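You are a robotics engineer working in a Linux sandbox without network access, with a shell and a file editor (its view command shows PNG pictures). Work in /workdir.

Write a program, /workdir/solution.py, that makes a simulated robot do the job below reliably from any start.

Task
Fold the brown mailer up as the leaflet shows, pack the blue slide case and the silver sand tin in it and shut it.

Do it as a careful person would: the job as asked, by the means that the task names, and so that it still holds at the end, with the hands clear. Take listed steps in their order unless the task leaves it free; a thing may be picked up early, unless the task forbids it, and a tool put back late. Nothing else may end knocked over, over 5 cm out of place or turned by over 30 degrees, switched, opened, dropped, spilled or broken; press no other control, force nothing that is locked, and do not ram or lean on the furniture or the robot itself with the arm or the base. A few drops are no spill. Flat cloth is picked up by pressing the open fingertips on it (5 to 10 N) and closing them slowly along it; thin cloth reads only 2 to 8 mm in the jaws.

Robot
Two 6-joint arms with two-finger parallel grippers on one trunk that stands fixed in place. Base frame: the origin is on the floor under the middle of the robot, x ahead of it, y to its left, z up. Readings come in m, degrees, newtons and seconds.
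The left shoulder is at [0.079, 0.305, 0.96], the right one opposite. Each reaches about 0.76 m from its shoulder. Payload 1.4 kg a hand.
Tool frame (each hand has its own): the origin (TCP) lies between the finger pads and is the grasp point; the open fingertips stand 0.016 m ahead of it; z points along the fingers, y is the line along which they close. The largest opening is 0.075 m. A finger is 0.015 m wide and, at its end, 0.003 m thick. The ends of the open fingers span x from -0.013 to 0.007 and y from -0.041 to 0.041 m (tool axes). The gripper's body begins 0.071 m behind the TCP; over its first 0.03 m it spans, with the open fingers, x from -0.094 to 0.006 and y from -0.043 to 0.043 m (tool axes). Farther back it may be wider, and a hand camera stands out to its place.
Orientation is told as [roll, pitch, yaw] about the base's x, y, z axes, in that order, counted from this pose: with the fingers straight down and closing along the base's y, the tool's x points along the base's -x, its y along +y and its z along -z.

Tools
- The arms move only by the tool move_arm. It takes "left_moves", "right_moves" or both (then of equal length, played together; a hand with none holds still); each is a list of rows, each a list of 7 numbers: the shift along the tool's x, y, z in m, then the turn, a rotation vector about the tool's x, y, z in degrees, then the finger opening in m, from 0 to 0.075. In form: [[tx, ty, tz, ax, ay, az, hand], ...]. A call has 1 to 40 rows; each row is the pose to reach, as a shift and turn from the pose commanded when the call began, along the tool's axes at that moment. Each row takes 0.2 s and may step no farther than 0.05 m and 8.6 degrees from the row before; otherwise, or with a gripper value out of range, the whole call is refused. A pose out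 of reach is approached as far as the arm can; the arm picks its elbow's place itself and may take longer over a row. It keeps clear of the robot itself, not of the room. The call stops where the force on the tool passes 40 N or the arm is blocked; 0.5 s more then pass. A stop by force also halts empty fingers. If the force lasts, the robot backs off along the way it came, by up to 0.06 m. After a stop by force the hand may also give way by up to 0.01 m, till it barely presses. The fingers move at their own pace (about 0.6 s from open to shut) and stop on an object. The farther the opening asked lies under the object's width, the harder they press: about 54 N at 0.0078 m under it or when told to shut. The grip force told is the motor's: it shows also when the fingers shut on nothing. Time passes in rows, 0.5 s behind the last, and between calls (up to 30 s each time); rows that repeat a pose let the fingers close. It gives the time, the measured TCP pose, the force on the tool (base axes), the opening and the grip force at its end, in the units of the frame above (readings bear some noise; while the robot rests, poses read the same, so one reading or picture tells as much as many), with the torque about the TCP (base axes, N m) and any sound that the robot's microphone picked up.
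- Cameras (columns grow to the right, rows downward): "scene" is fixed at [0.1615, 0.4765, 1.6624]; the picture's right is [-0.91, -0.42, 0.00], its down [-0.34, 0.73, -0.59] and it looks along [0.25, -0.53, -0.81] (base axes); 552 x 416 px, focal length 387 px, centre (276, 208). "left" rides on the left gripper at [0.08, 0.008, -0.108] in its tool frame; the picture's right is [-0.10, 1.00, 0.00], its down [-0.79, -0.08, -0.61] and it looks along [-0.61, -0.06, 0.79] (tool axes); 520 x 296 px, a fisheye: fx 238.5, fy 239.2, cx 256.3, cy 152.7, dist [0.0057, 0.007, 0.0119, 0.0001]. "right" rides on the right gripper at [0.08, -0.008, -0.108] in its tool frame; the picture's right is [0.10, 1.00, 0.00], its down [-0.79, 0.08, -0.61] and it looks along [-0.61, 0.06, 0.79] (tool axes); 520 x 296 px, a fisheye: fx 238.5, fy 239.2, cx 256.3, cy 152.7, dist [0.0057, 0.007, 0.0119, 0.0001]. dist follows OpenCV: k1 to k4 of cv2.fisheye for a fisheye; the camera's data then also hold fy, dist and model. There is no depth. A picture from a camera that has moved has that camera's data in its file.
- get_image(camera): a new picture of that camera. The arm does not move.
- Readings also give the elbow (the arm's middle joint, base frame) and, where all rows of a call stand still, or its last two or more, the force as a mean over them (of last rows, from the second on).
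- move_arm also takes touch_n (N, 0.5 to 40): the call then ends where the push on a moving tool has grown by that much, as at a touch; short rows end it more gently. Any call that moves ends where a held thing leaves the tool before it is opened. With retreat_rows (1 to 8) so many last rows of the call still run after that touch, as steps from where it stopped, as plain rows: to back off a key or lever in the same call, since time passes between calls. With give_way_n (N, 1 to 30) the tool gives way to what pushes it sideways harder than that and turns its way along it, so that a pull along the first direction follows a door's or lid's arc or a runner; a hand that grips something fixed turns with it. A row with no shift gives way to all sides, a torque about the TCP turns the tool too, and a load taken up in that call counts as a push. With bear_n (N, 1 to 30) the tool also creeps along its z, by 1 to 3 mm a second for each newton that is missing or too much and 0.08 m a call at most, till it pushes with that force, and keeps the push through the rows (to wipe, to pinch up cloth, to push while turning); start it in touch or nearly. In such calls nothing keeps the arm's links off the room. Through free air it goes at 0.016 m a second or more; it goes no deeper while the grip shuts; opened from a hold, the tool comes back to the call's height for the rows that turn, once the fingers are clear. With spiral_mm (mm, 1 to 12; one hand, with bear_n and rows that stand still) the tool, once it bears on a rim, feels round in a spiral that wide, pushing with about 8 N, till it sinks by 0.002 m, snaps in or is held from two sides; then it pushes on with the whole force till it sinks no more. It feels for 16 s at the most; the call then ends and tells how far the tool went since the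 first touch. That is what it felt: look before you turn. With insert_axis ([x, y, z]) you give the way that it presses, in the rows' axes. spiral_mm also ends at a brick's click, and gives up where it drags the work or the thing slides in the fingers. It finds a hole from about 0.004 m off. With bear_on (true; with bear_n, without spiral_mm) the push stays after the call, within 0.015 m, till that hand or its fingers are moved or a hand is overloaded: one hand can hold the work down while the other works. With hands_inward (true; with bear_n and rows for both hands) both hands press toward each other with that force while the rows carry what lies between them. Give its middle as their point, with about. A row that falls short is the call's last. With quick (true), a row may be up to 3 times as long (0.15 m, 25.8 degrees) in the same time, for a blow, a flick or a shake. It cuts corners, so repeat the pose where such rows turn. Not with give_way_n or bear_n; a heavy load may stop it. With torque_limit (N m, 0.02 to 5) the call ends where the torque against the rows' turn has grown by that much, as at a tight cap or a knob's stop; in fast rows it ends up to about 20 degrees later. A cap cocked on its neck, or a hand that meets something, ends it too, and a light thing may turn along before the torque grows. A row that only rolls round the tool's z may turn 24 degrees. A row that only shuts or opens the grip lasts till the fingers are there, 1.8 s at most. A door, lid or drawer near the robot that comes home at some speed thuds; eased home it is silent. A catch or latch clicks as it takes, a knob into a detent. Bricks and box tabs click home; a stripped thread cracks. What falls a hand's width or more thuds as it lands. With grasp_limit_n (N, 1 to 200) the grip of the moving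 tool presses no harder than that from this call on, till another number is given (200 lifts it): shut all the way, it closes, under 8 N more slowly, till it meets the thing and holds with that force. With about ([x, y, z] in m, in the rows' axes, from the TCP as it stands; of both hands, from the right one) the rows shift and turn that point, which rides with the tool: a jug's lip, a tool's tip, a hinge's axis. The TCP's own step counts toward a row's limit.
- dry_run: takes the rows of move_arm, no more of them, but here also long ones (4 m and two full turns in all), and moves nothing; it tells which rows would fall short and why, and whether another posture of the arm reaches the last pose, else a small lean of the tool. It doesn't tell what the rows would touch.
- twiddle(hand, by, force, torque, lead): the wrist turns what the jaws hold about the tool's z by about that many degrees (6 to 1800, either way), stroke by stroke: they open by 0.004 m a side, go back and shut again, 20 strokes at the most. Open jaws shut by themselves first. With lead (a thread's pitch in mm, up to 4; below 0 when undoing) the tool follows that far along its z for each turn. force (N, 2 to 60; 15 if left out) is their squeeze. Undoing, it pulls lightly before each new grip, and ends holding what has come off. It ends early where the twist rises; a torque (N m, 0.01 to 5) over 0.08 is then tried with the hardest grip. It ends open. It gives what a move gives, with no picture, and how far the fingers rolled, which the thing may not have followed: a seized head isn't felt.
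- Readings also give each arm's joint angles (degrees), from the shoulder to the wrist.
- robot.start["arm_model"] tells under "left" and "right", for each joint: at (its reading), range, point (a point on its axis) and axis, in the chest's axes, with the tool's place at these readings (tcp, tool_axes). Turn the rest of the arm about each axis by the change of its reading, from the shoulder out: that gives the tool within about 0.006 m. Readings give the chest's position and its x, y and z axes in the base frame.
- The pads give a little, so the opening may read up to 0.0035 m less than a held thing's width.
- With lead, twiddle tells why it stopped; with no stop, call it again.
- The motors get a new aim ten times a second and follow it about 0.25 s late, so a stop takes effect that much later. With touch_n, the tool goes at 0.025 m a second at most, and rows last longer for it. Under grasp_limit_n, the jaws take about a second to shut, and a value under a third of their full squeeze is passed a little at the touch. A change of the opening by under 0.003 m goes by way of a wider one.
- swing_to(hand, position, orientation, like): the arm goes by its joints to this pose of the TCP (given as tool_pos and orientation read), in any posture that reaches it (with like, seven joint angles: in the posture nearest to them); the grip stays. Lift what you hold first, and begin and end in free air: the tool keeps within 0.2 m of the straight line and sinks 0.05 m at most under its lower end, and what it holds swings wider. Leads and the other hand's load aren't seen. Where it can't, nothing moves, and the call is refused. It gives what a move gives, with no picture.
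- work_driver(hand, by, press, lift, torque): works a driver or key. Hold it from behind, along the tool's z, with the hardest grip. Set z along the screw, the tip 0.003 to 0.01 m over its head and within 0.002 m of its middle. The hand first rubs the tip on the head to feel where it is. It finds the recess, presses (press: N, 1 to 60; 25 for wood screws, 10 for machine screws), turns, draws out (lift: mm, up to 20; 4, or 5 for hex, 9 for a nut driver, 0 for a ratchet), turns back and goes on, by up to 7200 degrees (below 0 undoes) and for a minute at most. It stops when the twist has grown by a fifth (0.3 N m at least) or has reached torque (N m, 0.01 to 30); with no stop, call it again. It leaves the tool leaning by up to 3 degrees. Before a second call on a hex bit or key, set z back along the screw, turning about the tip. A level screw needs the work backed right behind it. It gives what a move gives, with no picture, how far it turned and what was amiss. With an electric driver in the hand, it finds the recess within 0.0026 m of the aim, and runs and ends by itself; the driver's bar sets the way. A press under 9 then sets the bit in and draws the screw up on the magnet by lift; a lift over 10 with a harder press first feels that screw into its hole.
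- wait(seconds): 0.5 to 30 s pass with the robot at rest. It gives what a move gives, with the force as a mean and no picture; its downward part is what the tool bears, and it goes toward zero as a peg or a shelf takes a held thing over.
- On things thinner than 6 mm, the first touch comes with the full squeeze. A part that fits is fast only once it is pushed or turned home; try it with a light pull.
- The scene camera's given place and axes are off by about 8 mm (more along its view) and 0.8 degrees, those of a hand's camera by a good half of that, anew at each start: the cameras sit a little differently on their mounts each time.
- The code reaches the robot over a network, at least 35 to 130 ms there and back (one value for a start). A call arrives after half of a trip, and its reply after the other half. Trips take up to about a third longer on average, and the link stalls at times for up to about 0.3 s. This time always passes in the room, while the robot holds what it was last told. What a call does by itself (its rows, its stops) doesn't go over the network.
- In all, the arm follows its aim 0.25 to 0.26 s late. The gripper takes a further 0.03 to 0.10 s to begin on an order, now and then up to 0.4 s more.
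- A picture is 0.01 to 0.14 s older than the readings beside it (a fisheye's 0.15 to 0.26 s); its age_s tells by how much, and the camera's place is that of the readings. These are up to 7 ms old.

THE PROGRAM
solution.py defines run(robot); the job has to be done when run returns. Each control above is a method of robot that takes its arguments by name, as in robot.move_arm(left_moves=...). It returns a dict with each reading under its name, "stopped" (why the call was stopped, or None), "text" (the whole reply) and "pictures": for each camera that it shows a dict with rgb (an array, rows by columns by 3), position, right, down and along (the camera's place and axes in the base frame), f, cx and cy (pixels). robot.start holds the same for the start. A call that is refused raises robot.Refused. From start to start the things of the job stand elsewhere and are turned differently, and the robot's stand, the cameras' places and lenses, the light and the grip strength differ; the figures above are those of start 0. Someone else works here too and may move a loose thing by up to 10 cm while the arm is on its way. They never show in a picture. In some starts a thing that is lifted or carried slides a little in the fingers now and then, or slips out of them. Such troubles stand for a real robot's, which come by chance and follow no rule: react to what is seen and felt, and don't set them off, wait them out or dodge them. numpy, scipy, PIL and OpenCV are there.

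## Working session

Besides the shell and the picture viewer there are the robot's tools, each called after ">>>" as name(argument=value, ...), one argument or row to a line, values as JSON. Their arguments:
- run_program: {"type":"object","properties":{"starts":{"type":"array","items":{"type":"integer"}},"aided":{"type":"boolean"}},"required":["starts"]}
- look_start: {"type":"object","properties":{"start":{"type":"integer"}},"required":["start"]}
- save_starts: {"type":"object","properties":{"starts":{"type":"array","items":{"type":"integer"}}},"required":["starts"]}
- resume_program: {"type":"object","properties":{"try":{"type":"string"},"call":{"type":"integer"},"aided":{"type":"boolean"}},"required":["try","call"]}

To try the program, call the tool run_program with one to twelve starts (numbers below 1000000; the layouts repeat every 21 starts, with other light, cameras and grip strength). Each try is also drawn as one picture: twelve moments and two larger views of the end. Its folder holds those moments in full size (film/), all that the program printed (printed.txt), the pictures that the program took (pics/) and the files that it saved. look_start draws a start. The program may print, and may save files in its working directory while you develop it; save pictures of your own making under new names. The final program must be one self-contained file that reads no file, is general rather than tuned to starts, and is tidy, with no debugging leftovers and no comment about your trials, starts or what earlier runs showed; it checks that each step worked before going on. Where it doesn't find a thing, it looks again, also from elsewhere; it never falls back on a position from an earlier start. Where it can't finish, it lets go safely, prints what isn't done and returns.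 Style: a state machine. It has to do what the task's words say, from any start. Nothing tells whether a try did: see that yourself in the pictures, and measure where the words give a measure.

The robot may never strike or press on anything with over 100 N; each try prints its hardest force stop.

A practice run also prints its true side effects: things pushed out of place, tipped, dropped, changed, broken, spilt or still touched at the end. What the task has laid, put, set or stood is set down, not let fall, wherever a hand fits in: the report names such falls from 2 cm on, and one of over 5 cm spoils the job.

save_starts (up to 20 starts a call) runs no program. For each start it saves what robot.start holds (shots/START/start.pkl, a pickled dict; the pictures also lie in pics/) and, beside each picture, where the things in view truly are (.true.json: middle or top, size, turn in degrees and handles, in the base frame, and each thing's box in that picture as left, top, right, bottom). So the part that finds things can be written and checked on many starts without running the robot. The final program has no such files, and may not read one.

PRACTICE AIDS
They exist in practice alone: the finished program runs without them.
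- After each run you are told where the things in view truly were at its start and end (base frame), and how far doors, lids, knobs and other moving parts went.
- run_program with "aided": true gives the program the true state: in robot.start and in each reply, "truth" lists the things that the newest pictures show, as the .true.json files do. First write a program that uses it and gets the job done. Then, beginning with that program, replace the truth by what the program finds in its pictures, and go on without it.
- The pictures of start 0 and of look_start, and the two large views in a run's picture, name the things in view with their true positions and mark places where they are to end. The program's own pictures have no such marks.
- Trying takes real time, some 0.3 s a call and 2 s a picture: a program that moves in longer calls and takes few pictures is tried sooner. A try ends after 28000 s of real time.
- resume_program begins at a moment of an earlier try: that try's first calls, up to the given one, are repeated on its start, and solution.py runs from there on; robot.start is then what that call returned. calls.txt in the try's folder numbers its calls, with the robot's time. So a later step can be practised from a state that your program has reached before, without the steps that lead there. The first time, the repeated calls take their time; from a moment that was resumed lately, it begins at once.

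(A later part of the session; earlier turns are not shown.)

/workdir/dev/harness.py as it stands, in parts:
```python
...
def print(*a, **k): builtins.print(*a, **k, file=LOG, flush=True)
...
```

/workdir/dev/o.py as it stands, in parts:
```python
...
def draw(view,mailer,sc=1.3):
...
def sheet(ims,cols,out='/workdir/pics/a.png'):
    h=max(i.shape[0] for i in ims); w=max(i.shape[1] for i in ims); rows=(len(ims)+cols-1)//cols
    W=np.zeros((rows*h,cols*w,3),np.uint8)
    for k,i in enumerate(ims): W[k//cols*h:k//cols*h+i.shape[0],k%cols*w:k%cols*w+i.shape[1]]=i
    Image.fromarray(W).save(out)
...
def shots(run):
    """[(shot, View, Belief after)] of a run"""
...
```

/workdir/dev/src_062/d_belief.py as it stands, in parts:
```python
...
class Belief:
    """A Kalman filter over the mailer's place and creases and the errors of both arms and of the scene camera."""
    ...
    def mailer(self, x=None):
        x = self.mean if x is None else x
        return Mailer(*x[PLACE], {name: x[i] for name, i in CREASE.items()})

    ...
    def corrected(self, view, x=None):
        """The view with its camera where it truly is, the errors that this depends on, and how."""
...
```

```bash
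cd /workdir; sed -n '/CHECKPOINT.*scoop_tuck/,/CHECKPOINT.*pack/p' runs/062_start12/log.txt | cut -c1-200 | head -110
```

```text
CHECKPOINT 65scoop_tuck call 65 t=125 cpu=7 wall=171
67 look left 0.82 box err -3 5 -0.6 
71 look right 0.97 box err -3 5 -0.5 
72 low [0.0, 0.2, 2.1] R[ 20.2 287.1   7. ] F[ 0.2  0.2 -2.9] w0.3 | box err -3 5 -0.5 
73 table [0.4, 0.1, 5.0] [0.02, -0.03, 0.03] R[ 20.7 287.6   0.3] F[ 0.3  0.1 -3.3] w0.3 | box err -3 5 -0.5 
74 edge -4.6 [1.0, -9.9, 1.8] [-0.02, 0.02, -0.04] R[ 20.5 274.9   0.8] F[-0.  -7.1 -2.1] w0.3 | box err -3 5 -0.5 
75 edge -0.3 [-4.0, -12.1, 1.3] [0.02, 0.0, -0.01] R[ 20.6 274.6   0.6] F[-0.  -7.9 -1.9] w0.3 | box err -3 5 -0.5 
77 arc R[ 20.6 261.4  36.7] F[-0.4 -7.9 -1.4] w0.3 | box err -3 5 -0.5 tuck=39
79 look right 0.96 box err -2 6 -0.3 tuck=15(+1~3)
CHECKPOINT 80raise_walls call 80 t=150 cpu=7 wall=214
83 look right 0.87 box err -2 6 -0.4 
87 look left 0.82 box err -2 5 -0.4 
88 low [0.9, 0.5, 1.2] L[  32.7 -125.1    6.9] F[ 0.3 -0.1 -2.3] w0.3 | box err -2 5 -0.4 
89 table [0.5, 0.4, 4.2] [-0.09, -0.02, 0.03] L[  33.4 -124.7    1.6] F[ 0.5 -0.2 -4.3] w0.3 | box err -2 5 -0.4 
90 edge -3.7 [-5.6, 10.9, 1.1] [0.08, -0.06, -0.08] L[  32.3 -113.6    2.2] F[-0.   7.5 -2.2] w0.3 | box err -2 5 -0.4 
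91 edge -0.6 [-5.2, 14.9, 5.1] [0.01, 0.05, -0.08] L[  32.8 -113.     1.6] F[ 0.   8.1 -1.5] w0.3 | box err -2 5 -0.4 
93 arc L[ 33.  -97.8  42.6] F[-0.3  7.5 -2.9] w0.3 | box err -2 4 -0.4 front=40
95 look left 0.86 box err -2 3 -0.6 front=15(+1~2)
99 bend L[ 33.4 -17.5  22.7] F[ -0.8  10.1 -11. ] w0.3 | box err -2 3 -0.6 front=149 fe-=-35 fe+=-35
100 left L[ 32.3 -12.5  19.3] F[-0.6  2.  -6.3] w0.3 | box err -3 -2 0.4 front=156 fe-=-56 fe+=-56
101 look right 0.68 box err -3 4 0.5 front=156(-6~1) fe-=-56(+26~10) fe+=-56(+27~8)
103 look right 0.47 box err -3 4 0.5 front=156(-6~1) fe-=-57(+27~10) fe+=-57(+27~8)
104 under R[ 14.8 197.7  26.5] F[-0.4 -0.7  0.6] w0.3 L[ 32.2 -18.7  19. ] F[-0.4  1.8 -6.2] w0.3 | box err -2 5 0.5 back=9 lid=7 tuck=21 fe-=-59 fe+=-59
105 lift R[ 14.4 163.4  91.6] F[ 0.1 -1.2  1. ] w0.3 L[ 32.2 -18.7  18.9] F[-0.4  1.7 -6.2] w0.3 | box err -2 5 0.5 back=35 lid=10 tuck=17
106 lift R[ 14.7 103.6 132.4] F[ 0.5 -1.6  0.2] w0.3 L[ 32.2 -18.6  18.9] F[-0.4  1.6 -6.1] w0.3 | box err -2 5 0.5 back=65
107 lift R[ 14.2  16.6 135.8] F[ 0.1 -2.5 -0.9] w0.3 L[ 32.2 -18.5  18.8] F[-0.3  1.3 -6. ] w0.3 | box err -2 5 0.5 back=101 lid=8
108 back R[16.2 94.7 35.9] F[-0.4 -1.8 -0. ] w0.3 L[ 32.1 -18.3  18.9] F[-0.4  1.3 -6. ] w0.3 | box err -2 5 0.5 back=44 lid=0 fe-=-61 fe+=-61
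109 bend R[17.1 76.7 45.8] F[ 0.  -1.6 -0. ] w0.3 L[ 32.1 -18.4  18.8] F[-0.4  1.4 -6. ] w0.3 | box err -2 5 0.5 back=66
110 bend R[16.6 41.6 48.9] F[ 0.  -4.2 -1.9] w0.3 L[ 32.1 -18.3  18.8] F[-0.4  1.3 -5.9] w0.3 | box err -2 5 0.5 front=157 back=106
111 bend R[16.5 34.3 46. ] F[-0.3 -5.6 -3. ] w0.3 L[ 32.  -18.3  18.7] F[-0.4  1.2 -5.9] w0.3 | box err -2 5 0.5 back=115
113 held R[16.7 19.3 33.7] F[ 0.2 -3.4 -5.4] w0.3 L[ 32.4 -25.2  32.5] F[ 0.3 -1.1  0.5] w0.3 | box err -3 5 0.5 front=139 back=137 lid=-2 fe-=-34 be-=-4 fe+=-34 be+=-4
117 look left 0.90 box err -4 9 -0.5 front=94(-7~2) back=79(+1~2) lid=-0(+0~3) fe-=-34(+19~8) be-=-1(+1~0) fe+=-34(+18~7) be+=-1(+1~0)
118 look right 0.78 box err -4 8 -0.3 front=94(-7~2) fe-=-34(+19~8) fe+=-34(+18~7)
CHECKPOINT 118turn_box call 118 t=232 cpu=10 wall=348
122 look left 0.57 box err -3 7 -0.1 front=94(-6~1) fe-=-34(+18~7) fe+=-34(+17~7)
124 pinched L[ 30.4 -53.8  39.7] F[ 0.  -0.1 -0.7] w2.1 | box err -2 4 -1.1 front=90
125 turned L[ 29.9 -56.9  39.7] F[-0.5 -0.   0.7] w2.1 | box err 6 7 -0.2 back=76
128 look left 0.68 box err 4 7 -0.1 fe-=-34(+17~7) fe+=-34(+16~6)
CHECKPOINT 130build_side_1 call 130 t=261 cpu=11 wall=386
132 look left 0.60 box err 4 7 -0.1 fe-=-34(+17~6) fe+=-34(+16~6)
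134 pinched L[-37.9 -53.6  39.4] F[ 0.3  0.  -0.4] w2.4 | box err 4 6 -0.1 
136 hold L[-39.3 -52.8  38.3] F[-0.2 -0.5 -4.6] w2.4 | box err 8 1 -1.0 
138 look right 0.75 box err 5 3 -0.6 fe-=-34(+17~6) fe+=-34(+16~4)
139 swept R[52.2 42.  24.2] F[-1.2  0.4 -1. ] w0.1 | box err 5 3 -0.6 back=70 be+=155
141 look right 0.76 box err 6 2 -0.4 fe-=-34(+17~6) fe+=-34(+16~3) be+=84(-2~1)
143 look right 0.74 box err 5 3 -0.5 fe-=-34(+17~6) fe+=-34(+16~3)
144 swept R[ 52.4 -38.1  17.8] F[ 0.6 -0.3  0.3] w0.1 | box err 5 3 -0.5 
146 look right 0.70 box err 5 2 -0.3 fe-=-34(+17~6) fe+=-34(+117~4)
150 look left 0.47 box err 4 3 -0.4 fe+=-34(+117~4)
152 pinched L[-71.2  53.6  43.1] F[-0.2 -0.3 -0.4] w2.5 | box err 3 3 -1.4 back=90 lid=1
153 hold L[-73.2  54.   39.5] F[-0.5 -0.4 -5.3] w2.5 | box err 3 3 -1.4 
155 look right 0.81 box err 2 4 -0.8 fe-=-34(+16~5)
156 tipped L[-77.   55.1  53.2] F[ 4.8  2.  -4.8] w2.5 | box err 4 2 -0.8 TILT 8 z26 back=88 o-=-3 top-=4 i-=7
158 under R[203.4  -5.3  11.3] F[-0.8  0.6 -0.4] w0.1 L[-71.8  54.   39.3] F[-0.8 -0.5 -6.9] w2.5 | box err 3 3 -0.8 back=90 o-=0 top-=-0 i-=0 o+=10 top+=5 i+=5
159 up R[115.2  -5.2  85.3] F[-5.   1.4 -2.7] w70.0 L[-71.9  54.   39.3] F[-0.7 -0.4 -6.9] w2.5 | box err 3 3 -0.8 fe+=-43 be+=88 o+=78 top+=11 i+=10
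160 flap 78 | box err 2 4 -0.3 
162 over R[77.8 -0.8 15.5] F[-0.4 -0.5 -1.1] w29.4 | box err 2 4 -0.3 TILT 1 z1 front=78 fe+=-48 o+=90 top+=99 i+=60
163 pinch R[86.2 -1.5 15.8] F[-0.5  0.2 -2.4] w8.4 L[-71.1  53.8  39.2] F[-0.5 -0.4 -6.9] w2.5 | box err 2 4 -0.3 TILT 1 z1 top+=70 i+=110
164 slid R[88.9 -2.5  9.6] F[ 0.1 -0.4  1.1] w12.8 | box err 2 3 -0.3 TILT 1 z2 front=76 fe+=-41 top+=80 i+=100
   SOUND 166 ['heard: click, click']
166 slid R[89.1 -2.7 10. ] F[-0.1 -0.2  0.4] w12.7 | box err 2 3 -0.3 TILT 1 z2 
168 free R[ 88.1 -27.8  84.2] F[ 0.2 -0.4  1.3] w33.9 | box err 2 3 -0.3 TILT 1 z2 
170 press R[84.1 -4.7 65.8] F[-0.   0.6 -8.1] w0.1 | box err 2 3 -0.3 TILT 1 z1 top+=86 i+=94
172 look right 0.60 box err 3 5 -0.1 TILT 1 z1 lid=-0(+1~1) fe+=-41(+131~2)
CHECKPOINT 178build_side_-1 call 178 t=382 cpu=16 wall=616
180 look right 0.51 box err 4 5 -0.0 TILT 1 z1 front=77(+11~1) tuck=15(+0~1) fe-=-34(+15~4) fe+=-42(+132~2)
182 pinched R[ 36.5 -51.6  39.4] F[ 0.6 -0.4  1.3] w2.5 | box err 6 1 -1.0 TILT 1 z2 front=88 fe+=-66
184 hold R[ 38.8 -53.5  36.2] F[ 2.4 -0.9 -0.8] w2.5 | box err 4 2 -1.0 
186 look left 0.67 box err 4 3 -0.9 fe+=-66(+156~2)
187 swept L[-53.4  34.1  18.8] F[ 2.3  1.5 -1. ] w0.2 | box err 0 -1 2.1 back=87 w-=-8 be-=140
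189 look left 0.71 box err 3 4 -0.3 w-=-1(+1~0) fe-=-34(+15~3) be-=76(+1~2) fe+=-66(+156~2)
191 look left 0.73 box err 3 4 -0.2 fe-=-34(+15~2) fe+=-66(+156~2)
192 swept L[-52.1 -39.   18.9] F[ 0.4  0.1 -0.3] w0.2 | box err 3 4 -1.2 
194 look left 0.73 box err 3 4 -0.9 fe-=-34(+116~7) fe+=-66(+156~2)
196 look left 0.69 box err 3 4 -0.8 fe+=-66(+156~2)
197 tipped R[ 44.2 -55.   42.1] F[-0.3 -0.4 -2.1] w2.5 | box err 3 5 -0.8 TILT 6 z10 
199 under L[-204.5   -5.7   10.8] F[ 1.7  0.5 -1.1] w0.2 R[ 41.1 -56.8  34.9] F[-0.1 -0.3 -6.4] w2.5 | box err 2 5 -0.8 front=90 o-=7 top-=5 i-=4 fe+=-67
200 up L[-114.1   -6.1   85.2] F[ 2.3  0.3 -2.3] w70.1 R[ 41.1 -56.8  34.9] F[-0.1 -0.3 -6.4] w2.5 | box err 2 5 -0.8 fe-=-45 be-=88 o-=77 top-=12 i-=10
201 flap 81 | box err 3 5 -0.9 
203 over L[-75.5  -2.6  16.8] F[ 0.3  0.8 -4.2] w29.4 | box err 3 5 -0.9 fe-=-69 be-=89 o-=89 top-=98 i-=61
204 pinch L[-84.   -2.7  16.6] F[ 0.6  1.  -4.1] w8.3 R[ 39.6 -55.9  34.9] F[-0.  -0.3 -6.3] w2.5 | box err 2 4 -0.9 fe-=-72 top-=69 i-=111
205 slid L[-86.1  -4.4  10.4] F[ 0.1  0.5 -0.6] w13.3 | box err 3 4 -0.9 fe-=-68 top-=78 i-=101
   SOUND 207 ['heard: click, click']
207 slid L[-86.5  -2.8  11. ] F[ 0.5  0.1 -0.6] w13.1 | box err 3 4 0.1 fe-=-71 top-=80
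209 free L[-84.9 -27.4  84. ] F[-0.2 -1.2  3.5] w33.4 | box err 3 4 0.1 fe-=-68 i-=99
211 press L[-82.3  -1.2  67.9] F[ 0.1  0.3 -8.7] w0.0 | box err 3 4 0.1 top-=89 i-=91
213 look left 0.58 box err 3 6 0.2 fe+=-67(+157~2)
CHECKPOINT 219pack_silversandtin call 219 t=481 cpu=19 wall=805
```

```bash
cd /workdir; for k in 15 16 1; do echo == $k; sed -n '/CHECKPOINT.*close/,$p' runs/062_start$k/log.txt | cut -c1-200 | head -32; done
```

```text
== 15
CHECKPOINT 330close call 330 t=663 cpu=21 wall=1082
332 look left 0.84 box err 4 6 -0.7 
336 holding L[-89.9 -26.7  60.3] F[ -1.4  -0.1 -15.2] w0.0 | box err 4 6 -0.7 
338 look right 0.78 box err 4 6 -0.8 
340 close [28. 78.] miss [-2.3 -0.3  4.3] shift [ 0.   0.2 -3. ] R[-42.3   3.5 144.5] F[-0.2  0.2 -3.3] w50.2 | box err 4 6 -0.8 back=90 lid=29 tuck=72
341 close [36. 92.] miss [ 0.4 -7.5 -2.8] shift [-0.   5.5 -1. ] R[-39.6 -10.9 123.9] F[-0.   2.7 -1.9] w47.7 | box err 4 6 -0.8 lid=42 tuck=84
342 close [ 42. 104.] miss [ 0.4 -5.  -1. ] shift [-0.   9.  -0.3] R[-39.6 -12.  116.3] F[-0.6  3.5 -3.6] w42.4 | box err 4 6 -0.8 lid=47 tuck=101
343 close [ 47. 112.] miss [-0.7 -2.1 -2.6] shift [ 0.  10.4  1.5] R[-40.7 -11.5 107.5] F[-0.3  4.  -2.7] w38.8 | box err 4 6 -0.8 lid=52 tuck=117
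344 close [ 54. 114.] miss [-1.5 13.5  4. ] shift [ 0.   1.  -1.2] R[-41.5  -0.5 105. ] F[ 0.5  1.2 -1. ] w36.1 | box err 4 6 -0.8 lid=42 tuck=134
345 close [ 61. 114.] miss [-1.6 11.   5.8] shift [ 0.  -6.7 -5.3] R[-41.6  -6.9  97.3] F[ 1.4 -1.   0.6] w37.7 | box err 4 6 -0.8 lid=46
346 close [ 68. 112.] miss [-2.8  7.1  8.4] shift [  0.  -11.7 -11.1] R[-42.8 -14.2  90.1] F[ 0.  -0.9 -1.6] w38.7 | box err 4 6 -0.8 lid=52 tuck=132
347 pressed R[-42.  -37.5  65.3] F[-1.7 -2.2 -6. ] w56.5 L[-81.1 -26.2  68.4] F[ -1.   -0.3 -15. ] w0.0 | box err 4 6 -0.8 front=84 lid=92 tuck=88
361 end lean 79 {'back': 91, 'lid': 78, 'tuck': 93} | box err 4 8 -1.2 
CHECKPOINT 361press_lid call 361 t=737 cpu=27 wall=1178
374 end lean 83 {'back': 91, 'lid': 82, 'tuck': 91} | box err 5 8 -1.2 
CHECKPOINT 374press_lid call 374 t=778 cpu=33 wall=1215
387 end lean 85 {'back': 91, 'lid': 84, 'tuck': 90} | box err 4 8 -1.2 
CHECKPOINT 387done call 387 t=818 cpu=39 wall=1251
The mailer is folded up, packed and shut.
CHECKPOINT work call 387 t=818 cpu=39 wall=1251
== 16
CHECKPOINT 316close call 316 t=667 cpu=27 wall=1047
318 look left 0.77 box err 1 4 -0.1 
321 holding L[-89.1 -25.9  61.2] F[ -1.4   0.3 -15.2] w0.0 | box err 1 4 -0.1 
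323 look right 0.65 box err 1 4 -0.1 
325 close [28. 78.] miss [-1.4  1.5  3. ] shift [ 0.  -1.1 -2.1] R[-41.4   4.9 143.3] F[-0.3  0.  -3.2] w49.5 | box err 1 4 -0.1 back=89 lid=25 tuck=83
326 close [36. 92.] miss [-0.6 -1.3 -0.1] shift [ 0.  -0.2 -2. ] R[-40.6  -5.2 126.7] F[-0.2  1.5 -2.8] w46.9 | box err 1 4 -0.1 lid=36 tuck=94
327 close [ 42. 104.] miss [-0.7 -2.  -0.2] shift [ 0.   1.2 -1.9] R[-40.7  -9.5 117.2] F[-0.7  2.3 -3.2] w42.8 | box err 1 4 -0.1 lid=44 tuck=104
328 close [ 47. 112.] miss [-0.9 -1.1 -1.6] shift [ 0.   2.  -0.7] R[-40.9 -11.1 108.6] F[-0.1  2.2 -2. ] w38.6 | box err 1 4 -0.1 lid=48 tuck=115
329 close [ 54. 114.] miss [-0.9  2.1 -0.1] shift [ 0.   0.5 -0.7] R[-40.9 -12.4 101. ] F[-0.   2.  -1.2] w38.4 | box err 1 4 -0.1 lid=53 tuck=120
330 close [ 61. 114.] miss [-0.9  1.9  2.6] shift [ 0.  -0.8 -2.5] R[-40.9 -16.6  94.2] F[-2.2  3.6 -4.4] w38.4 | box err 1 4 -0.1 lid=58
331 close [ 68. 112.] miss [-1.   1.9  1.3] shift [ 0.  -2.2 -3.4] R[-41.  -19.9  83.1] F[-1.2  3.  -3. ] w38.6 | box err 1 4 -0.1 lid=66
332 pressed R[-40.7 -34.8  68.1] F[ 0.1 -1.1 -2.4] w56.1 L[-80.5 -25.5  68.9] F[ -1.2  -0.  -14.8] w0.0 | box err 1 4 -0.1 lid=93 tuck=86
346 end lean 79 {'back': 91, 'lid': 78, 'tuck': 92} | box err 0 6 -0.4 
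CHECKPOINT 346press_lid call 346 t=741 cpu=33 wall=1137
359 end lean 78 {'back': 91, 'lid': 77, 'tuck': 92} | box err 0 6 -0.3 
CHECKPOINT 359press_lid call 359 t=782 cpu=39 wall=1177
372 end lean 78 {'back': 91, 'lid': 77, 'tuck': 92} | box err -0 5 -0.3 
CHECKPOINT 372press_lid call 372 t=824 cpu=45 wall=1211
385 end lean 78 {'back': 91, 'lid': 77, 'tuck': 92} | box err 0 6 -0.3 
CHECKPOINT 385press_lid call 385 t=866 cpu=50 wall=1243
Not done: the lid is not shut.
CHECKPOINT work call 385 t=866 cpu=50 wall=1243
== 1
CHECKPOINT 333close call 333 t=685 cpu=28 wall=1082
335 look left 0.80 box err -1 5 -0.6 
338 holding L[-92.7 -24.4  58.1] F[  0.5   0.1 -15.5] w0.0 | box err -1 5 -0.6 
340 look right 0.84 box err -1 5 -0.5 
342 close [28. 78.] miss [-2.4  0.7  2.6] shift [ 0.  -0.5 -1.9] R[-42.4   4.5 142.9] F[-0.1  0.1 -2.4] w49.9 | box err -1 5 -0.5 back=85 lid=31 tuck=78
343 close [36. 92.] miss [-1.1 -3.4 -0.6] shift [ 0.   1.9 -1.4] R[-41.1  -6.8 126.1] F[ 0.3  2.  -2.1] w46.6 | box err -1 5 -0.5 lid=45 tuck=83
344 close [ 42. 104.] miss [-1.  -4.  -0.4] shift [ 0.   4.7 -1.2] R[-41.  -11.1 116.9] F[-0.5  3.1 -3. ] w41.8 | box err -2 4 -0.5 lid=51 tuck=92
345 close [ 47. 112.] miss [-0.9 -3.2 -2.1] shift [0.  6.9 0.3] R[-40.9 -12.7 108. ] F[-0.3  3.7 -2.8] w39.3 | box err -2 4 -0.5 lid=56 tuck=104
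346 close [ 54. 114.] miss [-0.9 -0.2 -1.7] shift [0.  7.  1.5] R[-40.9 -14.2  99.3] F[-0.6  4.  -2.4] w39.3 | box err -2 4 -0.5 lid=63 tuck=109
347 close [ 61. 114.] miss [-0.7  1.1 -1.7] shift [0.  6.2 2.7] R[-40.7 -16.9  89.8] F[ 0.3  3.2 -0.7] w39.3 | box err -2 4 -0.5 lid=69 tuck=112
348 close [ 68. 112.] miss [-0.8  2.   1.2] shift [0.  4.8 1.9] R[-40.8 -19.3  82.9] F[-1.3  4.5 -2.9] w38.7 | box err -2 4 -0.5 lid=75
349 pressed R[-39.8 -28.2  72.1] F[ 0.6 -0.8 -1.6] w56.2 L[-83.4 -24.1  65.4] F[ -0.4  -0.4 -14.4] w0.0 | box err -2 4 -0.5 lid=94 tuck=85
363 end lean 89 {'back': 87, 'lid': 92, 'tuck': 83} | box err -1 6 0.0 
CHECKPOINT 363done call 363 t=757 cpu=34 wall=1173
The mailer is folded up, packed and shut.
CHECKPOINT work call 363 t=757 cpu=34 wall=1173
```

```bash
cd /workdir; cat src/c_vis.py | sed -n 1,252p
```

```text
# ---------------------------------------------------------------- pictures
class View:
    """A picture with its camera. `brown` is about 0 on the table and 0.14 on card; `dark` marks the robot's hands."""

    def __init__(self, picture, tone=None, mailer=None):
        self.rgb = np.asarray(picture['rgb'])[..., :3]
        u, _, vt = np.linalg.svd(np.array([picture['right'], picture['down'], picture['along']], float).T)
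        self.R = u @ vt
        self.p = np.array(picture['position'], float) * 1000
        self.f = np.array([picture['f'], picture.get('fy', picture['f'])], float)
        self.c = np.array([picture['cx'], picture['cy']], float)
        self.k = np.array(picture['dist'], float) if picture.get('model') == 'fisheye' else None
        self.pivot, self.hand, self.joints = self.p, None, None
        rgb = cv2.GaussianBlur(self.rgb.astype(np.float32), (0, 0), 0.7)
        total = rgb.sum(2)
        self.light = np.log(total + 30)
        self.brown = (rgb[..., 0] - rgb[..., 2]) / (total + 30)
        dim = total < 0.5 * np.percentile(total, 75)
        self.tone = self.table_tone(dim, mailer) if tone is None else tone
        self.brown -= self.tone
        dark = dim & (np.abs(self.brown) < 0.07)
        self.dark = cv2.morphologyEx(dark.astype(np.uint8), cv2.MORPH_OPEN, np.ones((4, 4), np.uint8))

    def table_tone(self, dim, mailer):
        P = np.mgrid[360:640:8, -560:560:8, TABLE:TABLE + 1].reshape(3, -1).T
        if mailer is not None:
            P = P[first_hit(*mailer.panels(), self.p, P - self.p)[1] < 0]
        uv = self.project(P)
        column, row = uv[self.inside(uv)].astype(int).T
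        values = self.brown[row, column][~dim[row, column]]
        if len(values) < 100:
            raise Trouble('a camera does not see the table')
        return float(np.median(values[np.abs(values - np.percentile(values, 20)) < 0.04]))

    def lens(self, X):
        if self.k is None:
            return self.c + self.f * X[..., :2] / np.maximum(X[..., 2:], 1.0)
        r = np.hypot(X[..., 0], X[..., 1]) + 1e-9
        t = np.arctan2(r, X[..., 2])
        return self.c + self.f * X[..., :2] * (t * np.polyval([*self.k[::-1], 1], t * t) / r)[..., None]

    def project(self, P):
        return self.lens((P - self.p) @ self.R)

    def rays(self, uv):
        xy = (np.asarray(uv, float) - self.c) / self.f
        r = np.hypot(xy[..., 0], xy[..., 1]) + 1e-9
        t = np.arctan(r) if self.k is None else r
        for _ in range(0 if self.k is None else 6):
            t = r / np.polyval([*self.k[::-1], 1], t * t)
        return np.concatenate([xy * (np.sin(t) / r)[..., None], np.cos(t)[..., None]], -1) @ self.R.T

    def on_plane(self, uv, z):
        d = self.rays(uv)
        return self.p + d * ((z - self.p[2]) / np.minimum(d[..., 2], -1e-3))[..., None]

    def inside(self, uv, margin=0):
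        h, w = self.brown.shape
        return (uv[..., 0] >= margin) & (uv[..., 1] >= margin) & (uv[..., 0] <= w - 1 - margin) & (uv[..., 1] <= h - 1 - margin)

    def sample(self, image, uv, border=0.0):
        flat = uv.reshape(-1, 2)
        return ndimage.map_coordinates(image, [flat[:, 1], flat[:, 0]], order=1, cval=border, output=np.float32).reshape(uv.shape[:-1])

    def moved(self, error):
        """The same picture with its camera shifted by error[:3] (mm) and turned by error[3:] (degrees) about the pivot."""
        other = copy.copy(self)
        turn = turn_by(error[3:])
        other.R = turn @ self.R
        other.pivot = self.pivot + error[:3]
        other.p = other.pivot + turn @ (self.p - self.pivot)
        return other


def panel_stencils():
    """Each panel as a raster of half millimetres, for ray tests."""
    stencils = {}
    for name, (_, _, _, outline) in PANELS.items():
        corner = outline.min(0) - 1
        size = np.ceil((outline.max(0) + 1 - corner) * 2).astype(int) + 1
        raster = np.zeros(size[::-1], np.uint8)
        cv2.fillPoly(raster, [np.round((outline - corner) * 2).astype(np.int32)], 1)
        for slot in SLOTS if name == 'base' else ():
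            cv2.fillPoly(raster, [np.round((slot - corner) * 2).astype(np.int32)], 0)
        stencils[name] = (corner, raster > 0)
    return stencils


SLOTS = [np.array(flip([(79.2, 17), (84.2, 17), (84.2, 40), (79.2, 40)], sx, sy)) for sx in (1, -1) for sy in (1, -1)]
STENCILS = panel_stencils()
NAMES = list(PANELS)


def covers(name, xy):
    corner, raster = STENCILS[name]
    ij = np.clip(np.round((xy - corner) * 2), 0, np.array(raster.shape[::-1]) - 1).astype(int)
    return raster[ij[..., 1], ij[..., 0]]


def edge_points(spacing=6.0):
    """Points along every panel's outline: panel, place, outward direction, and the panel across the crease or -1."""
    rows = []
    for i, (name, (parent, _, _, outline)) in enumerate(PANELS.items()):
        joined = [j for j, n in enumerate(NAMES) if n == parent or PANELS[n][0] == name]
        for loop in [outline] + (SLOTS if name == 'base' else []):
            for a, b in zip(loop, np.roll(loop, -1, 0)):
                length = np.linalg.norm(b - a)
                count = int(length / spacing + 0.3)
                for k in range(count):
                    p = a + (b - a) * (k + 0.5) / count
                    out = np.array([b[1] - a[1], a[0] - b[0]]) / length
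                    out *= -1 if covers(name, p + 1.2 * out) else 1
                    across = [j for j in joined if covers(NAMES[j], p + 0.8 * out)]
                    if not across or across[0] < i:
                        rows.append([i, *p, CARD / 2, *out, 0, across[0] if across else -1])
    rows = np.array(rows)
    return rows[:, 0].astype(int), rows[:, 1:4], rows[:, 4:7], rows[:, 7].astype(int)


EDGE_PANEL, EDGE_AT, EDGE_OUT, EDGE_ACROSS = edge_points()


def lineage(name):
    return [] if name == 'base' else [name] + lineage(PANELS[name][0])


CARRIES = np.array([[crease in lineage(name) for name in NAMES] for crease in CREASES])


class Mailer:
    """Where the mailer lies (mm, degrees; base frame) and how far each crease is bent."""

    def __init__(self, x, y, yaw, angles=None):
        self.x, self.y, self.yaw = x, y, yaw
        self.angles = {name: 0.0 for name in CREASES} | (angles or {})

    @property
    def origin(self):
        return np.array([self.x, self.y, TABLE])

    @property
    def axes(self):
        return rotv(UP, self.yaw)

    def panels(self):
        poses = fold(self.angles)
        return (self.axes @ np.array([poses[n][0] for n in NAMES]),
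                np.array([poses[n][1] for n in NAMES]) @ self.axes.T + self.origin)


def first_hit(Rs, ts, eye, directions):
    """Distance along each ray to the nearest panel, and that panel (-1 for none)."""
    depth, which = np.full(len(directions), np.inf), np.full(len(directions), -1)
    for i, name in enumerate(NAMES):
        start, d = (eye - ts[i]) @ Rs[i], directions @ Rs[i]
        t = (CARD / 2 - start[2]) / np.where(np.abs(d[:, 2]) < 1e-6, 1e-6, d[:, 2])
        hit = (t > 0) & (t < depth) & covers(name, start[:2] + t[:, None] * d[:, :2])
        depth[hit], which[hit] = t[hit], i
    return depth, which


def visible_edges(view, mailer):
    """The edge points that the view should show: index, place, pixel, normal in the picture, and whether they stand against the background."""
    Rs, ts = mailer.panels()
    R = Rs[EDGE_PANEL]
    P = np.einsum('nij,nj->ni', R, EDGE_AT) + ts[EDGE_PANEL]
    out, face = np.einsum('nij,nj->ni', R, EDGE_OUT), R[:, :, 2]
    distance = np.linalg.norm(P - view.p, axis=1)
    sight = (P - view.p) / distance[:, None]
    along = np.cross(out, face)
    across = np.cross(along, sight)
    sine = np.linalg.norm(across, axis=1)
    across *= (np.where((across * out).sum(1) < 0, -1, 1) / np.maximum(sine, 1e-6))[:, None]
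    crease = EDGE_ACROSS >= 0
    rim = P + across * (CARD / 2 * np.where(crease, 1.0, np.abs((across * face).sum(1))))[:, None]
    keep = np.flatnonzero(view.inside(view.project(P), 3) & (sine > 0.3) & (sight @ view.R[:, 2] > 0.3))
    if not len(keep):
        return keep, np.zeros((0, 3)), np.zeros((0, 2)), np.zeros((0, 2)), np.zeros(0, bool)
    P, rim, across, along, distance, sight, crease = (a[keep] for a in (P, rim, across, along, distance, sight, crease))
    gap = np.maximum(3.5, 3.0 * distance / view.f[0])[:, None]
    beyond = P + across * gap - view.p
    free = first_hit(Rs, ts, view.p, sight)[0] > distance - 4
    behind, panel = first_hit(Rs, ts, view.p, beyond / np.linalg.norm(beyond, axis=1)[:, None])
    outline = panel < 0
    bent = np.abs((Rs[panel][:, :, 2] * face[keep]).sum(1)) < 0.85
    good = free & (outline | ((behind > distance - 8) & (bent | (behind > distance + 8))))
    P = np.where(outline[:, None], rim, P)
    uv = view.project(P)
    tangent = view.project(P + along) - uv
    normal = tangent[:, ::-1] * [1, -1] / np.linalg.norm(tangent, axis=1)[:, None]
    normal *= np.sign(((view.project(P + across) - uv) * normal).sum(1))[:, None]
    return keep[good], P[good], uv[good], normal[good], outline[good]


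def find_edges(view, uv, normal, outline, reach):
    """For each point: how far along its normal (pixels) the picture shows the edge, and how plainly (0 to 1)."""
    steps = np.arange(-reach - 2, reach + 3)
    tangent = normal[:, ::-1] * [1, -1]
    at = uv[:, None, None] + steps[None, :, None, None] * normal[:, None, None] + np.array([-1.5, 0, 1.5])[None, None, :, None] * tangent[:, None, None]
    brown, light = view.sample(view.brown, at).mean(2), view.sample(view.light, at).mean(2)
    hidden = ndimage.maximum_filter1d(view.sample(view.dark, at[:, :, 1], 1.0), 7, axis=1)[:, 2:-2] > 0.3
    fall = (brown[:, 1:-3] - brown[:, 3:-1]) / 0.09
    step = np.abs(light[:, 1:-3] - light[:, 3:-1]) / 0.2
    line = (np.minimum(light[:, :-4], light[:, 4:]) - light[:, 2:-2]) / 0.1
    inner = np.maximum(step, line) * (np.minimum(brown[:, :-4], brown[:, 4:]) > 0.09)
    response = np.where(outline[:, None], fall * (brown[:, :-4] > 0.09), inner) * ~hidden
    peak = np.zeros(response.shape, bool)
    peak[:, 1:-1] = (response[:, 1:-1] >= response[:, :-2]) & (response[:, 1:-1] > response[:, 2:])
    rating = np.tanh(1.5 * response) * peak * np.exp(-0.7 * (steps[2:-2] / reach) ** 2)
    best = np.clip(rating.argmax(1), 1, 2 * reach - 1)
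    rows = np.arange(len(uv))
    a, b, c = (response[rows, best + k] for k in (-1, 0, 1))
    offset = best - reach + np.clip(0.5 * (a - c) / np.minimum(a - 2 * b + c, -1e-6), -0.5, 0.5)
    return offset, np.clip((b - 0.2) / 0.4, 0, 1) * peak[rows, best], hidden[:, reach]


def finger_outline():
    """Points on the open fingers' silhouettes as the hand's own camera sees them (tool frame): place, direction, outward."""
    up = np.arange(4.5, 46, 3.0)
    thick = np.interp(up, [4.5, 25.5, 28.5, 31.5, 43.5], [2.8, 6.5, 7.1, 8.2, 13.2])
    slant = np.interp(up, [4.5, 10.5, 16.5, 22.5, 43.5], [-7.4, -13.0, -17.7, -21.7, -34.9])
    lines = [(np.c_[x + 0 * up, s * (37.5 + y + 0 * up), 16 - up], [0, s * out, 0])
             for s in (1, -1) for x, y, out in ((7.0, thick, 1.0), (slant, 0.0, -1.0))]
    return (np.vstack([p for p, _ in lines]), np.vstack([np.gradient(p, axis=0) for p, _ in lines]),
            np.vstack([np.tile(n, (len(up), 1)) for _, n in lines]))


def mount_error(view, tcp, axes):
    """How far a hand's camera sits off its given place (mm, tool axes), from its open fingers; None if they aren't plain."""
    places, directions, outward = finger_outline()
    grey = cv2.GaussianBlur(view.rgb.astype(np.float32).sum(2), (0, 0), 0.6)
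    error = np.zeros(3)
    for reach in (18, 10, 5, 3):
        def pixel(step):
            return view.project(tcp + (places + step - error) @ axes.T)
        uv = pixel(0)
        tangent = pixel(0.1 * directions) - uv
        normal = tangent[:, ::-1] * [1, -1] / np.linalg.norm(tangent, axis=1)[:, None]
        normal *= np.sign(((pixel(outward) - uv) * normal).sum(1))[:, None]
        profile = view.sample(grey, uv[:, None] + np.arange(-reach - 1, reach + 2)[None, :, None] * normal[:, None])
        rise = (profile[:, 2:] - profile[:, :-2]) * (profile[:, :-2] < 330)
        best = np.clip(rise.argmax(1), 1, 2 * reach - 1)
        a, b, c = (rise[np.arange(len(uv)), best + k] for k in (-1, 0, 1))
        offset = best - reach + np.clip(0.5 * (a - c) / np.minimum(a - 2 * b + c, -1e-6), -0.5, 0.5)
        J = np.stack([((pixel(-0.1 * e) - uv) * normal).sum(1) * 10 for e in np.eye(3)], 1)
        move = np.zeros(3)
        for spread in (reach, reach / 2, max(reach / 4, 0.7)):
            w = np.clip((b - 20) / 50, 0, 1) / (1 + ((offset - J @ move) / spread) ** 2) ** 2
            move = np.linalg.solve((J.T * w) @ J + np.eye(3) / 25, J.T @ (w * offset) - error / 25)
        error += move
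    return error if (w > 0.3).mean() > 0.6 else None
```

```bash
cd /workdir; cat > /tmp/v.py <<'EOF'
exec(open('/workdir/dev/o.py').read())
ims=[]
for k in (16,15):
    S=shots('062_start%d'%k)
    ck=pickle.load(open(glob.glob('/workdir/runs/062_start%d/ck_work.pkl'%k)[0],'rb')); b=Belief(); b.__dict__.update(ck[1])
    for s,v,_ in S[-2:]:
        print(k,s['n'],s['cam'],{n:s['ang'][n] for n in ('back','lid','tuck')}, s['fresh'].keys())
        ims.append(draw(b.corrected(v)[0],b.mailer(),1.6))
sheet(ims,2)
EOF
python3 /tmp/v.py
```

```text
16 379 left {'back': 89.6, 'lid': 93.0, 'tuck': 86.5} dict_keys(['front', 'back', 'lid', 'tuck', 'wing-', 'front_ear-', 'top-', 'wing+', 'front_ear+', 'outer+', 'top+', 'inner+'])
16 383 right {'back': 89.6, 'lid': 93.0, 'tuck': 86.5} dict_keys(['front', 'back', 'lid', 'tuck', 'wing-', 'front_ear-', 'outer-', 'top-', 'inner-', 'wing+', 'front_ear+', 'top+'])
15 381 left {'back': 90.9, 'lid': 83.0, 'tuck': 94.2} dict_keys(['front', 'back', 'lid', 'tuck', 'wing-', 'front_ear-', 'top-', 'wing+', 'front_ear+', 'outer+', 'top+', 'inner+'])
15 385 right {'back': 90.9, 'lid': 83.0, 'tuck': 94.2} dict_keys(['front', 'back', 'lid', 'tuck', 'wing-', 'front_ear-', 'outer-', 'top-', 'inner-', 'wing+', 'front_ear+', 'top+'])
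```

View /workdir/pics/a.png

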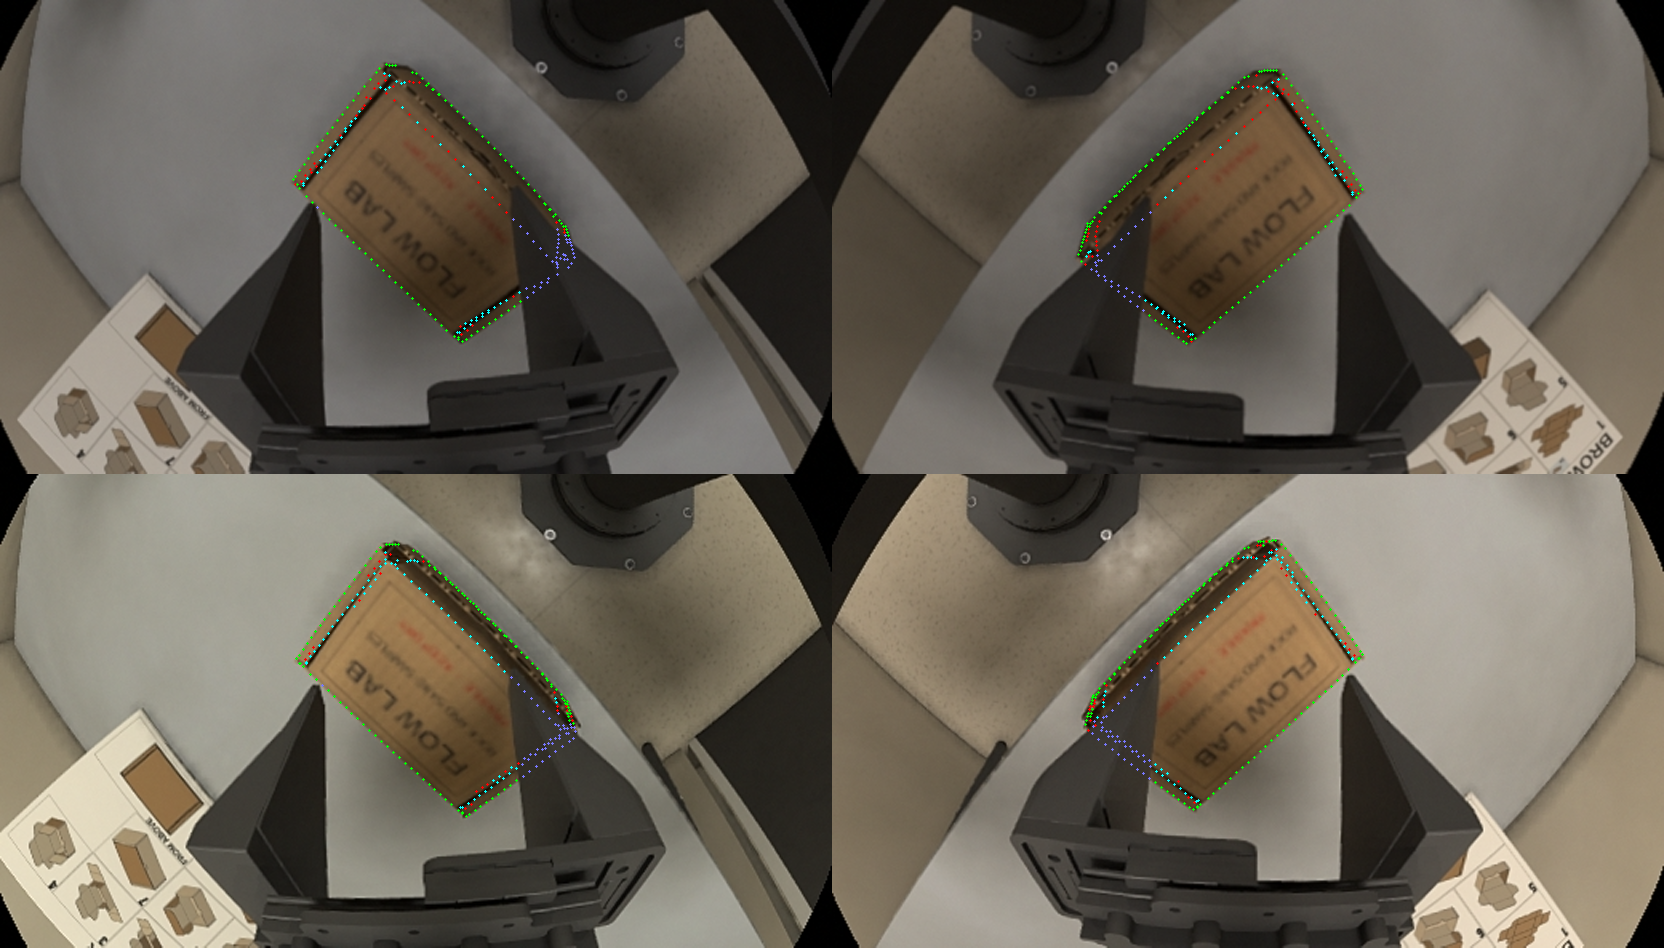

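```bash
cd /workdir; python3 - <<'EOF'
import glob,re
for d in sorted(glob.glob('runs/062_start*')):
    L=[l for l in open(d+'/log.txt') if re.match(r'\d+ (close \[|pressed R.*w5)',l)]
    lid=tuck=0; out=[]
    for l in L:
        m=re.search(r' lid=(-?\d+)',l); lid=int(m[1]) if m else lid
        m=re.search(r'tuck=(-?\d+)',l); tuck=int(m[1]) if m else tuck
        m=re.search(r'miss \[(.*?)\] shift \[(.*?)\].*?F\[(.*?)\]',l)
        out.append('%d/%d'%(lid,tuck)+(' m%+.0f s%+.0f F%.0f'%tuple(float(g.split()[1]) for g in m.groups()) if m else ''))
    print(d[9:],' | '.join(out))
EOF
sed -n '/^6[0-9] /,/^8[0-9] /p' runs/062_start7/log.txt | cut -c1-220 | head -20; echo; sed -n '/^4[0-9] /,/^150 /p' runs/062_start8/log.txt | cut -c1-200 | head -50
```

```text
start1 31/78 m+1 s-0 F0 | 45/83 m-3 s+2 F2 | 51/92 m-4 s+5 F3 | 56/104 m-3 s+7 F4 | 63/109 m-0 s+7 F4 | 69/112 m+1 s+6 F3 | 75/112 m+2 s+5 F4 | 94/85
start11 20/86 m+1 s-1 F0 | 33/97 m-2 s+1 F2 | 40/109 m-3 s+2 F2 | 42/121 m+1 s+2 F2 | 45/126 m+4 s-1 F3 | 52/128 m+4 s-4 F2 | 58/128 m+4 s-7 F3 | 91/88
start12 27/80 m+2 s-1 F0 | 41/89 m-1 s-0 F2 | 48/95 m-4 s+3 F3 | 52/106 m-2 s+4 F3 | 58/111 m-0 s+4 F4 | 66/111 m+0 s+4 F3 | 70/111 m+1 s+3 F6 | 92/87
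start15 29/72 m-0 s+0 F0 | 42/84 m-8 s+6 F3 | 47/101 m-5 s+9 F4 | 52/117 m-2 s+10 F4 | 42/134 m+14 s+1 F1 | 46/134 m+11 s-7 F-1 | 52/132 m+7 s-12 F-1 | 92/88
start16 25/83 m+2 s-1 F0 | 36/94 m-1 s-0 F2 | 44/104 m-2 s+1 F2 | 48/115 m-1 s+2 F2 | 53/120 m+2 s+0 F2 | 58/120 m+2 s-1 F4 | 66/120 m+2 s-2 F3 | 93/86
start17 31/75 m-1 s+1 F1 | 39/94 m-0 s+1 F2 | 45/108 m+2 s-1 F2 | 47/118 m+2 s-2 F2 | 53/118 m+2 s-4 F1 | 57/120 m+4 s-6 F0 | 62/120 m+2 s-8 F1 | 94/85
start19 28/82 m+2 s-1 F0 | 42/88 m-4 s+1 F2 | 48/96 m-4 s+4 F3 | 52/110 m-2 s+6 F3 | 59/114 m+0 s+5 F4 | 66/114 m+1 s+5 F4 | 71/114 m+2 s+4 F5 | 93/86
start2 28/78 m+1 s-0 F0 | 41/84 m-3 s+2 F2 | 48/95 m-4 s+4 F3 | 52/106 m-3 s+6 F3 | 59/111 m-0 s+6 F3 | 65/111 m+1 s+6 F4 | 71/113 m+2 s+4 F5 | 91/88
start4 27/81 m+2 s-1 F0 | 39/92 m-2 s-0 F2 | 46/114 m-0 s+0 F2 | 50/114 m-0 s+0 F2 | 55/117 m+1 s-0 F2 | 62/117 m+1 s-1 F2 | 68/117 m+1 s-2 F2 | 94/86
start5 29/80 m+2 s-1 F-0 | 42/86 m-3 s+1 F2 | 51/92 m-6 s+5 F3 | 53/109 m-1 s+6 F3 | 60/114 m+0 s+6 F4 | 62/120 m+4 s+3 F3 | 64/127 m+8 s-3 F2 | 93/87
start7 26/81 m+1 s-1 F0 | 40/87 m-3 s+1 F2 | 47/97 m-4 s+4 F3 | 49/109 m-0 s+5 F3 | 54/119 m+3 s+3 F3 | 61/119 m+3 s+1 F3 | 66/119 m+3 s-2 F5 | 94/85
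start8 
60 down R[-403.2  262.2    3.1] F[-0.1  0.4 -2.9] w52.7 | box err 10 -9 0.7 
66 look left 0.93 box err 10 -9 0.7 
68 look right 0.88 box err 10 -9 0.7 
68 spots {'left': (190, 0), 'right': (-106, 174)} | box err 10 -9 0.7 
69 pressed L[190.7  -0.2   2.6] F[-0.1 -0.  -8.6] w0.2 R[-105.3  174.4    0.9] F[-0.1 -0.2 -6.7] w0.2 | box err 10 -9 0.7 
70 drag [6.8, 1.1, 13.2] [-6.2, 2.3, 14.0] L[188.7  55.8   1.7] F[-0.3  5.1 -8. ] w0.2 R[-136.8  164.6    0.8] F[-4.6 -1.9 -8.3] w0.2 | box err 8 -21 -9.3 
71 drag [7.8, 1.3, 13.7] [-8.5, 3.6, 14.3] L[180.2 104.4   1.3] F[-0.8  5.  -7.9] w0.2 R[-156.5  153.5    0.7] F[-4.4 -3.2 -8.8] w0.2 | box err 5 -31 -17.3 
   SOUND 72 ['stopped in row 3 (left hand): the force on the tool passed its limit at 40 N (the readings are from after the stop); the commanded']
72 TROUBLE the robot stopped: stopped in row 3 (left hand): the force on the tool passed its limit at 40 N (the readings are from after the stop); the commanded pose is now the measured one | box err 3 -38 -23.3 
lay_out: the robot stopped: stopped in row 3 (left hand): the force on the tool passed its limit at 40 N (the readings are from after the stop); the commanded pose is now the measured one
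CHECKPOINT 88lay_out call 88 t=172 cpu=14 wall=230
90 look left 0.88 box err 4 -11 0.3 
92 look right 0.91 box err 4 -11 0.3 
92 spots {'left': (112, -82), 'right': (-106, 174)} | box err 4 -11 0.3 
93 pressed L[112.4 -81.7   2.2] F[ 0.2  0.2 -8.6] w0.2 R[-104.8  173.7    1.3] F[-0.3  0.1 -7.3] w0.0 | box err 4 -11 0.3 
94 drag [6.4, 1.2, 15.4] [-7.5, 0.1, 12.1] L[133.8 -46.2   1. ] F[ 2.5  4.5 -7.2] w0.2 R[-131.6  160.1    1.5] F[-3.8 -2.2 -8.8] w0.0 | box err -2 -19 -9.7 
95 drag [10.2, 1.4, 15.2] [-8.3, -1.4, 11.3] L[154.   -7.4   0.7] F[ 2.1  5.4 -8. ] w0.2 R[-144.2  148.9    1.5] F[-2.6 -3.2 -9.2] w0.0 | box err -13 -33 -18.7 
96 drag [8.7, 1.5, 17.7] [-9.5, -0.7, 13.5] L[160.1   7.1   0.6] F[ 1.9  5.5 -8.4] w0.2 R[-148.2  144.     1.3] F[-2.4 -3.6 -8.8] w0.0 | box err -17 -38 -22.7 
97 drag [7.0, 1.4, 17.1] [-0.1, 1.0, 14.1] L[160.1   7.1   0.5] F[ 1.8  5.6 -8.7] w0.2 R[-148.1  143.9    1.5] F[-2.3 -3.5 -9.2] w0.0 | box err -17 -38 -22.7 
97 dragged L[111.8 -83.3   0.5] F[ 4.1  4.2 -8.7] w0.2 R[-105.8  174.4    1.5] F[-3.6 -2.1 -9.2] w0.0 | box err 4 -7 3.1 

41 look left 0.94 box err -1 4 -0.2 
43 look left 0.87 box err -1 4 -0.1 
45 look left 0.94 box err -1 3 -0.1 
47 took L[-215.6  139.3    4. ] F[-0.1 -0.3  0.1] w36.6 | box err -1 3 -0.1 
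48 carried L[-340.7   20.3   19.6] F[-0.1  0.1 -0.1] w36.6 | box err -1 3 -0.1 
52 down L[-341.6   19.7    3.7] F[-0.1  0.  -0.5] w36.6 | box err -1 3 -0.1 
58 look right 0.99 box err -1 4 -0.1 
60 nipped R[170.3 251.2  16.2] F[ 1.7 -3.8 -3.3] w0.0 | box err -1 4 -0.1 
61 drawn R[225.4 130.2   0.2] F[ 2.8 -5.8 -0.6] w0.0 | box err -1 4 -0.1 
64 look right 0.91 box err -2 4 -0.1 
66 look right 0.96 box err -2 4 -0.1 
68 nipped R[168.7 250.4  15.5] F[ 1.6 -3.6 -3.7] w0.0 | box err -2 4 -0.1 
69 drawn R[224.2 130.8   0.1] F[ 3.1 -6.4  0.1] w0.0 | box err -2 4 -0.1 
72 look right 0.95 box err -2 4 -0.1 
74 look right 0.99 box err -2 4 -0.1 
76 nipped R[170.6 253.   16.1] F[ 2.1 -4.5 -2.9] w0.1 | box err -2 4 -0.1 
   SOUND 77 ['stopped in row 7 (right hand): the force on the tool passed its limit at 40 N (the readings are from after the stop); the commande']
77 TROUBLE the robot stopped: stopped in row 7 (right hand): the force on the tool passed its limit at 40 N (the readings are from after the stop); the commanded pose is now the measured one | box err
lay_out: the robot stopped: stopped in row 7 (right hand): the force on the tool passed its limit at 40 N (the readings are from after the stop); the commanded pose is now the measured one
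CHECKPOINT 91lay_out call 91 t=206 cpu=9 wall=251
93 look right 0.99 box err -2 4 -0.2 
95 nipped R[170.3 249.9  15.5] F[ 1.3 -3.  -4.2] w0.3 | box err -2 4 -0.2 
96 drawn R[226.6 129.3  -0.5] F[ 2.  -4.6 -1.6] w0.3 | box err -2 4 -0.2 
99 look right 0.94 box err -2 4 -0.2 
101 look right 0.93 box err -2 4 -0.2 
103 nipped R[167.7 249.8  15.2] F[ 1.5 -3.  -3.8] w0.3 | box err -2 4 -0.2 
   SOUND 104 ['stopped in row 6 (right hand): the force on the tool passed its limit at 40 N (the readings are from after the stop); the commande']
104 TROUBLE the robot stopped: stopped in row 6 (right hand): the force on the tool passed its limit at 40 N (the readings are from after the stop); the commanded pose is now the measured one | box er
lay_out: the robot stopped: stopped in row 6 (right hand): the force on the tool passed its limit at 40 N (the readings are from after the stop); the commanded pose is now the measured one
CHECKPOINT 118lay_out call 118 t=279 cpu=11 wall=319
120 look right 0.99 box err -2 4 -0.2 
122 nipped R[169.8 250.2  15.2] F[ 1.5 -3.1 -3.3] w0.0 | box err -2 4 -0.2 
123 drawn R[226.7 129.7  -0.5] F[ 2.6 -5.4 -1. ] w0.0 | box err -2 4 -0.2 
126 look right 0.95 box err -2 4 -0.2 
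128 look right 0.92 box err -2 4 -0.2 
130 nipped R[168.4 248.   15.3] F[ 1.1 -2.4 -4.3] w0.0 | box err -2 4 -0.2 
131 drawn R[250.7 146.5  -0.5] F[ 3.4 -5.3 -0.2] w0.0 | box err -2 4 -0.2 
134 look right 0.95 box err -2 4 -0.2 
136 look right 0.99 box err -2 4 -0.3 
138 nipped R[172.7 250.   15.2] F[ 1.4 -2.9 -3.8] w0.0 | box err -2 4 -0.3 
139 drawn R[228.6 129.7  -1. ] F[ 2.8 -6.2 -0.1] w0.0 | box err -2 4 -0.3 
142 look right 0.96 box err -3 4 -0.3 
144 look right 0.99 box err -3 4 -0.3 
146 nipped R[170.5 248.4  15.2] F[ 1.4 -3.2 -3.5] w0.1 | box err -3 4 -0.3 
147 drawn R[227.  127.7  -1.2] F[ 2.9 -6.3 -0.2] w0.1 | box err -3 4 -0.3 
150 look right 0.93 box err -3 4 -0.3 
```

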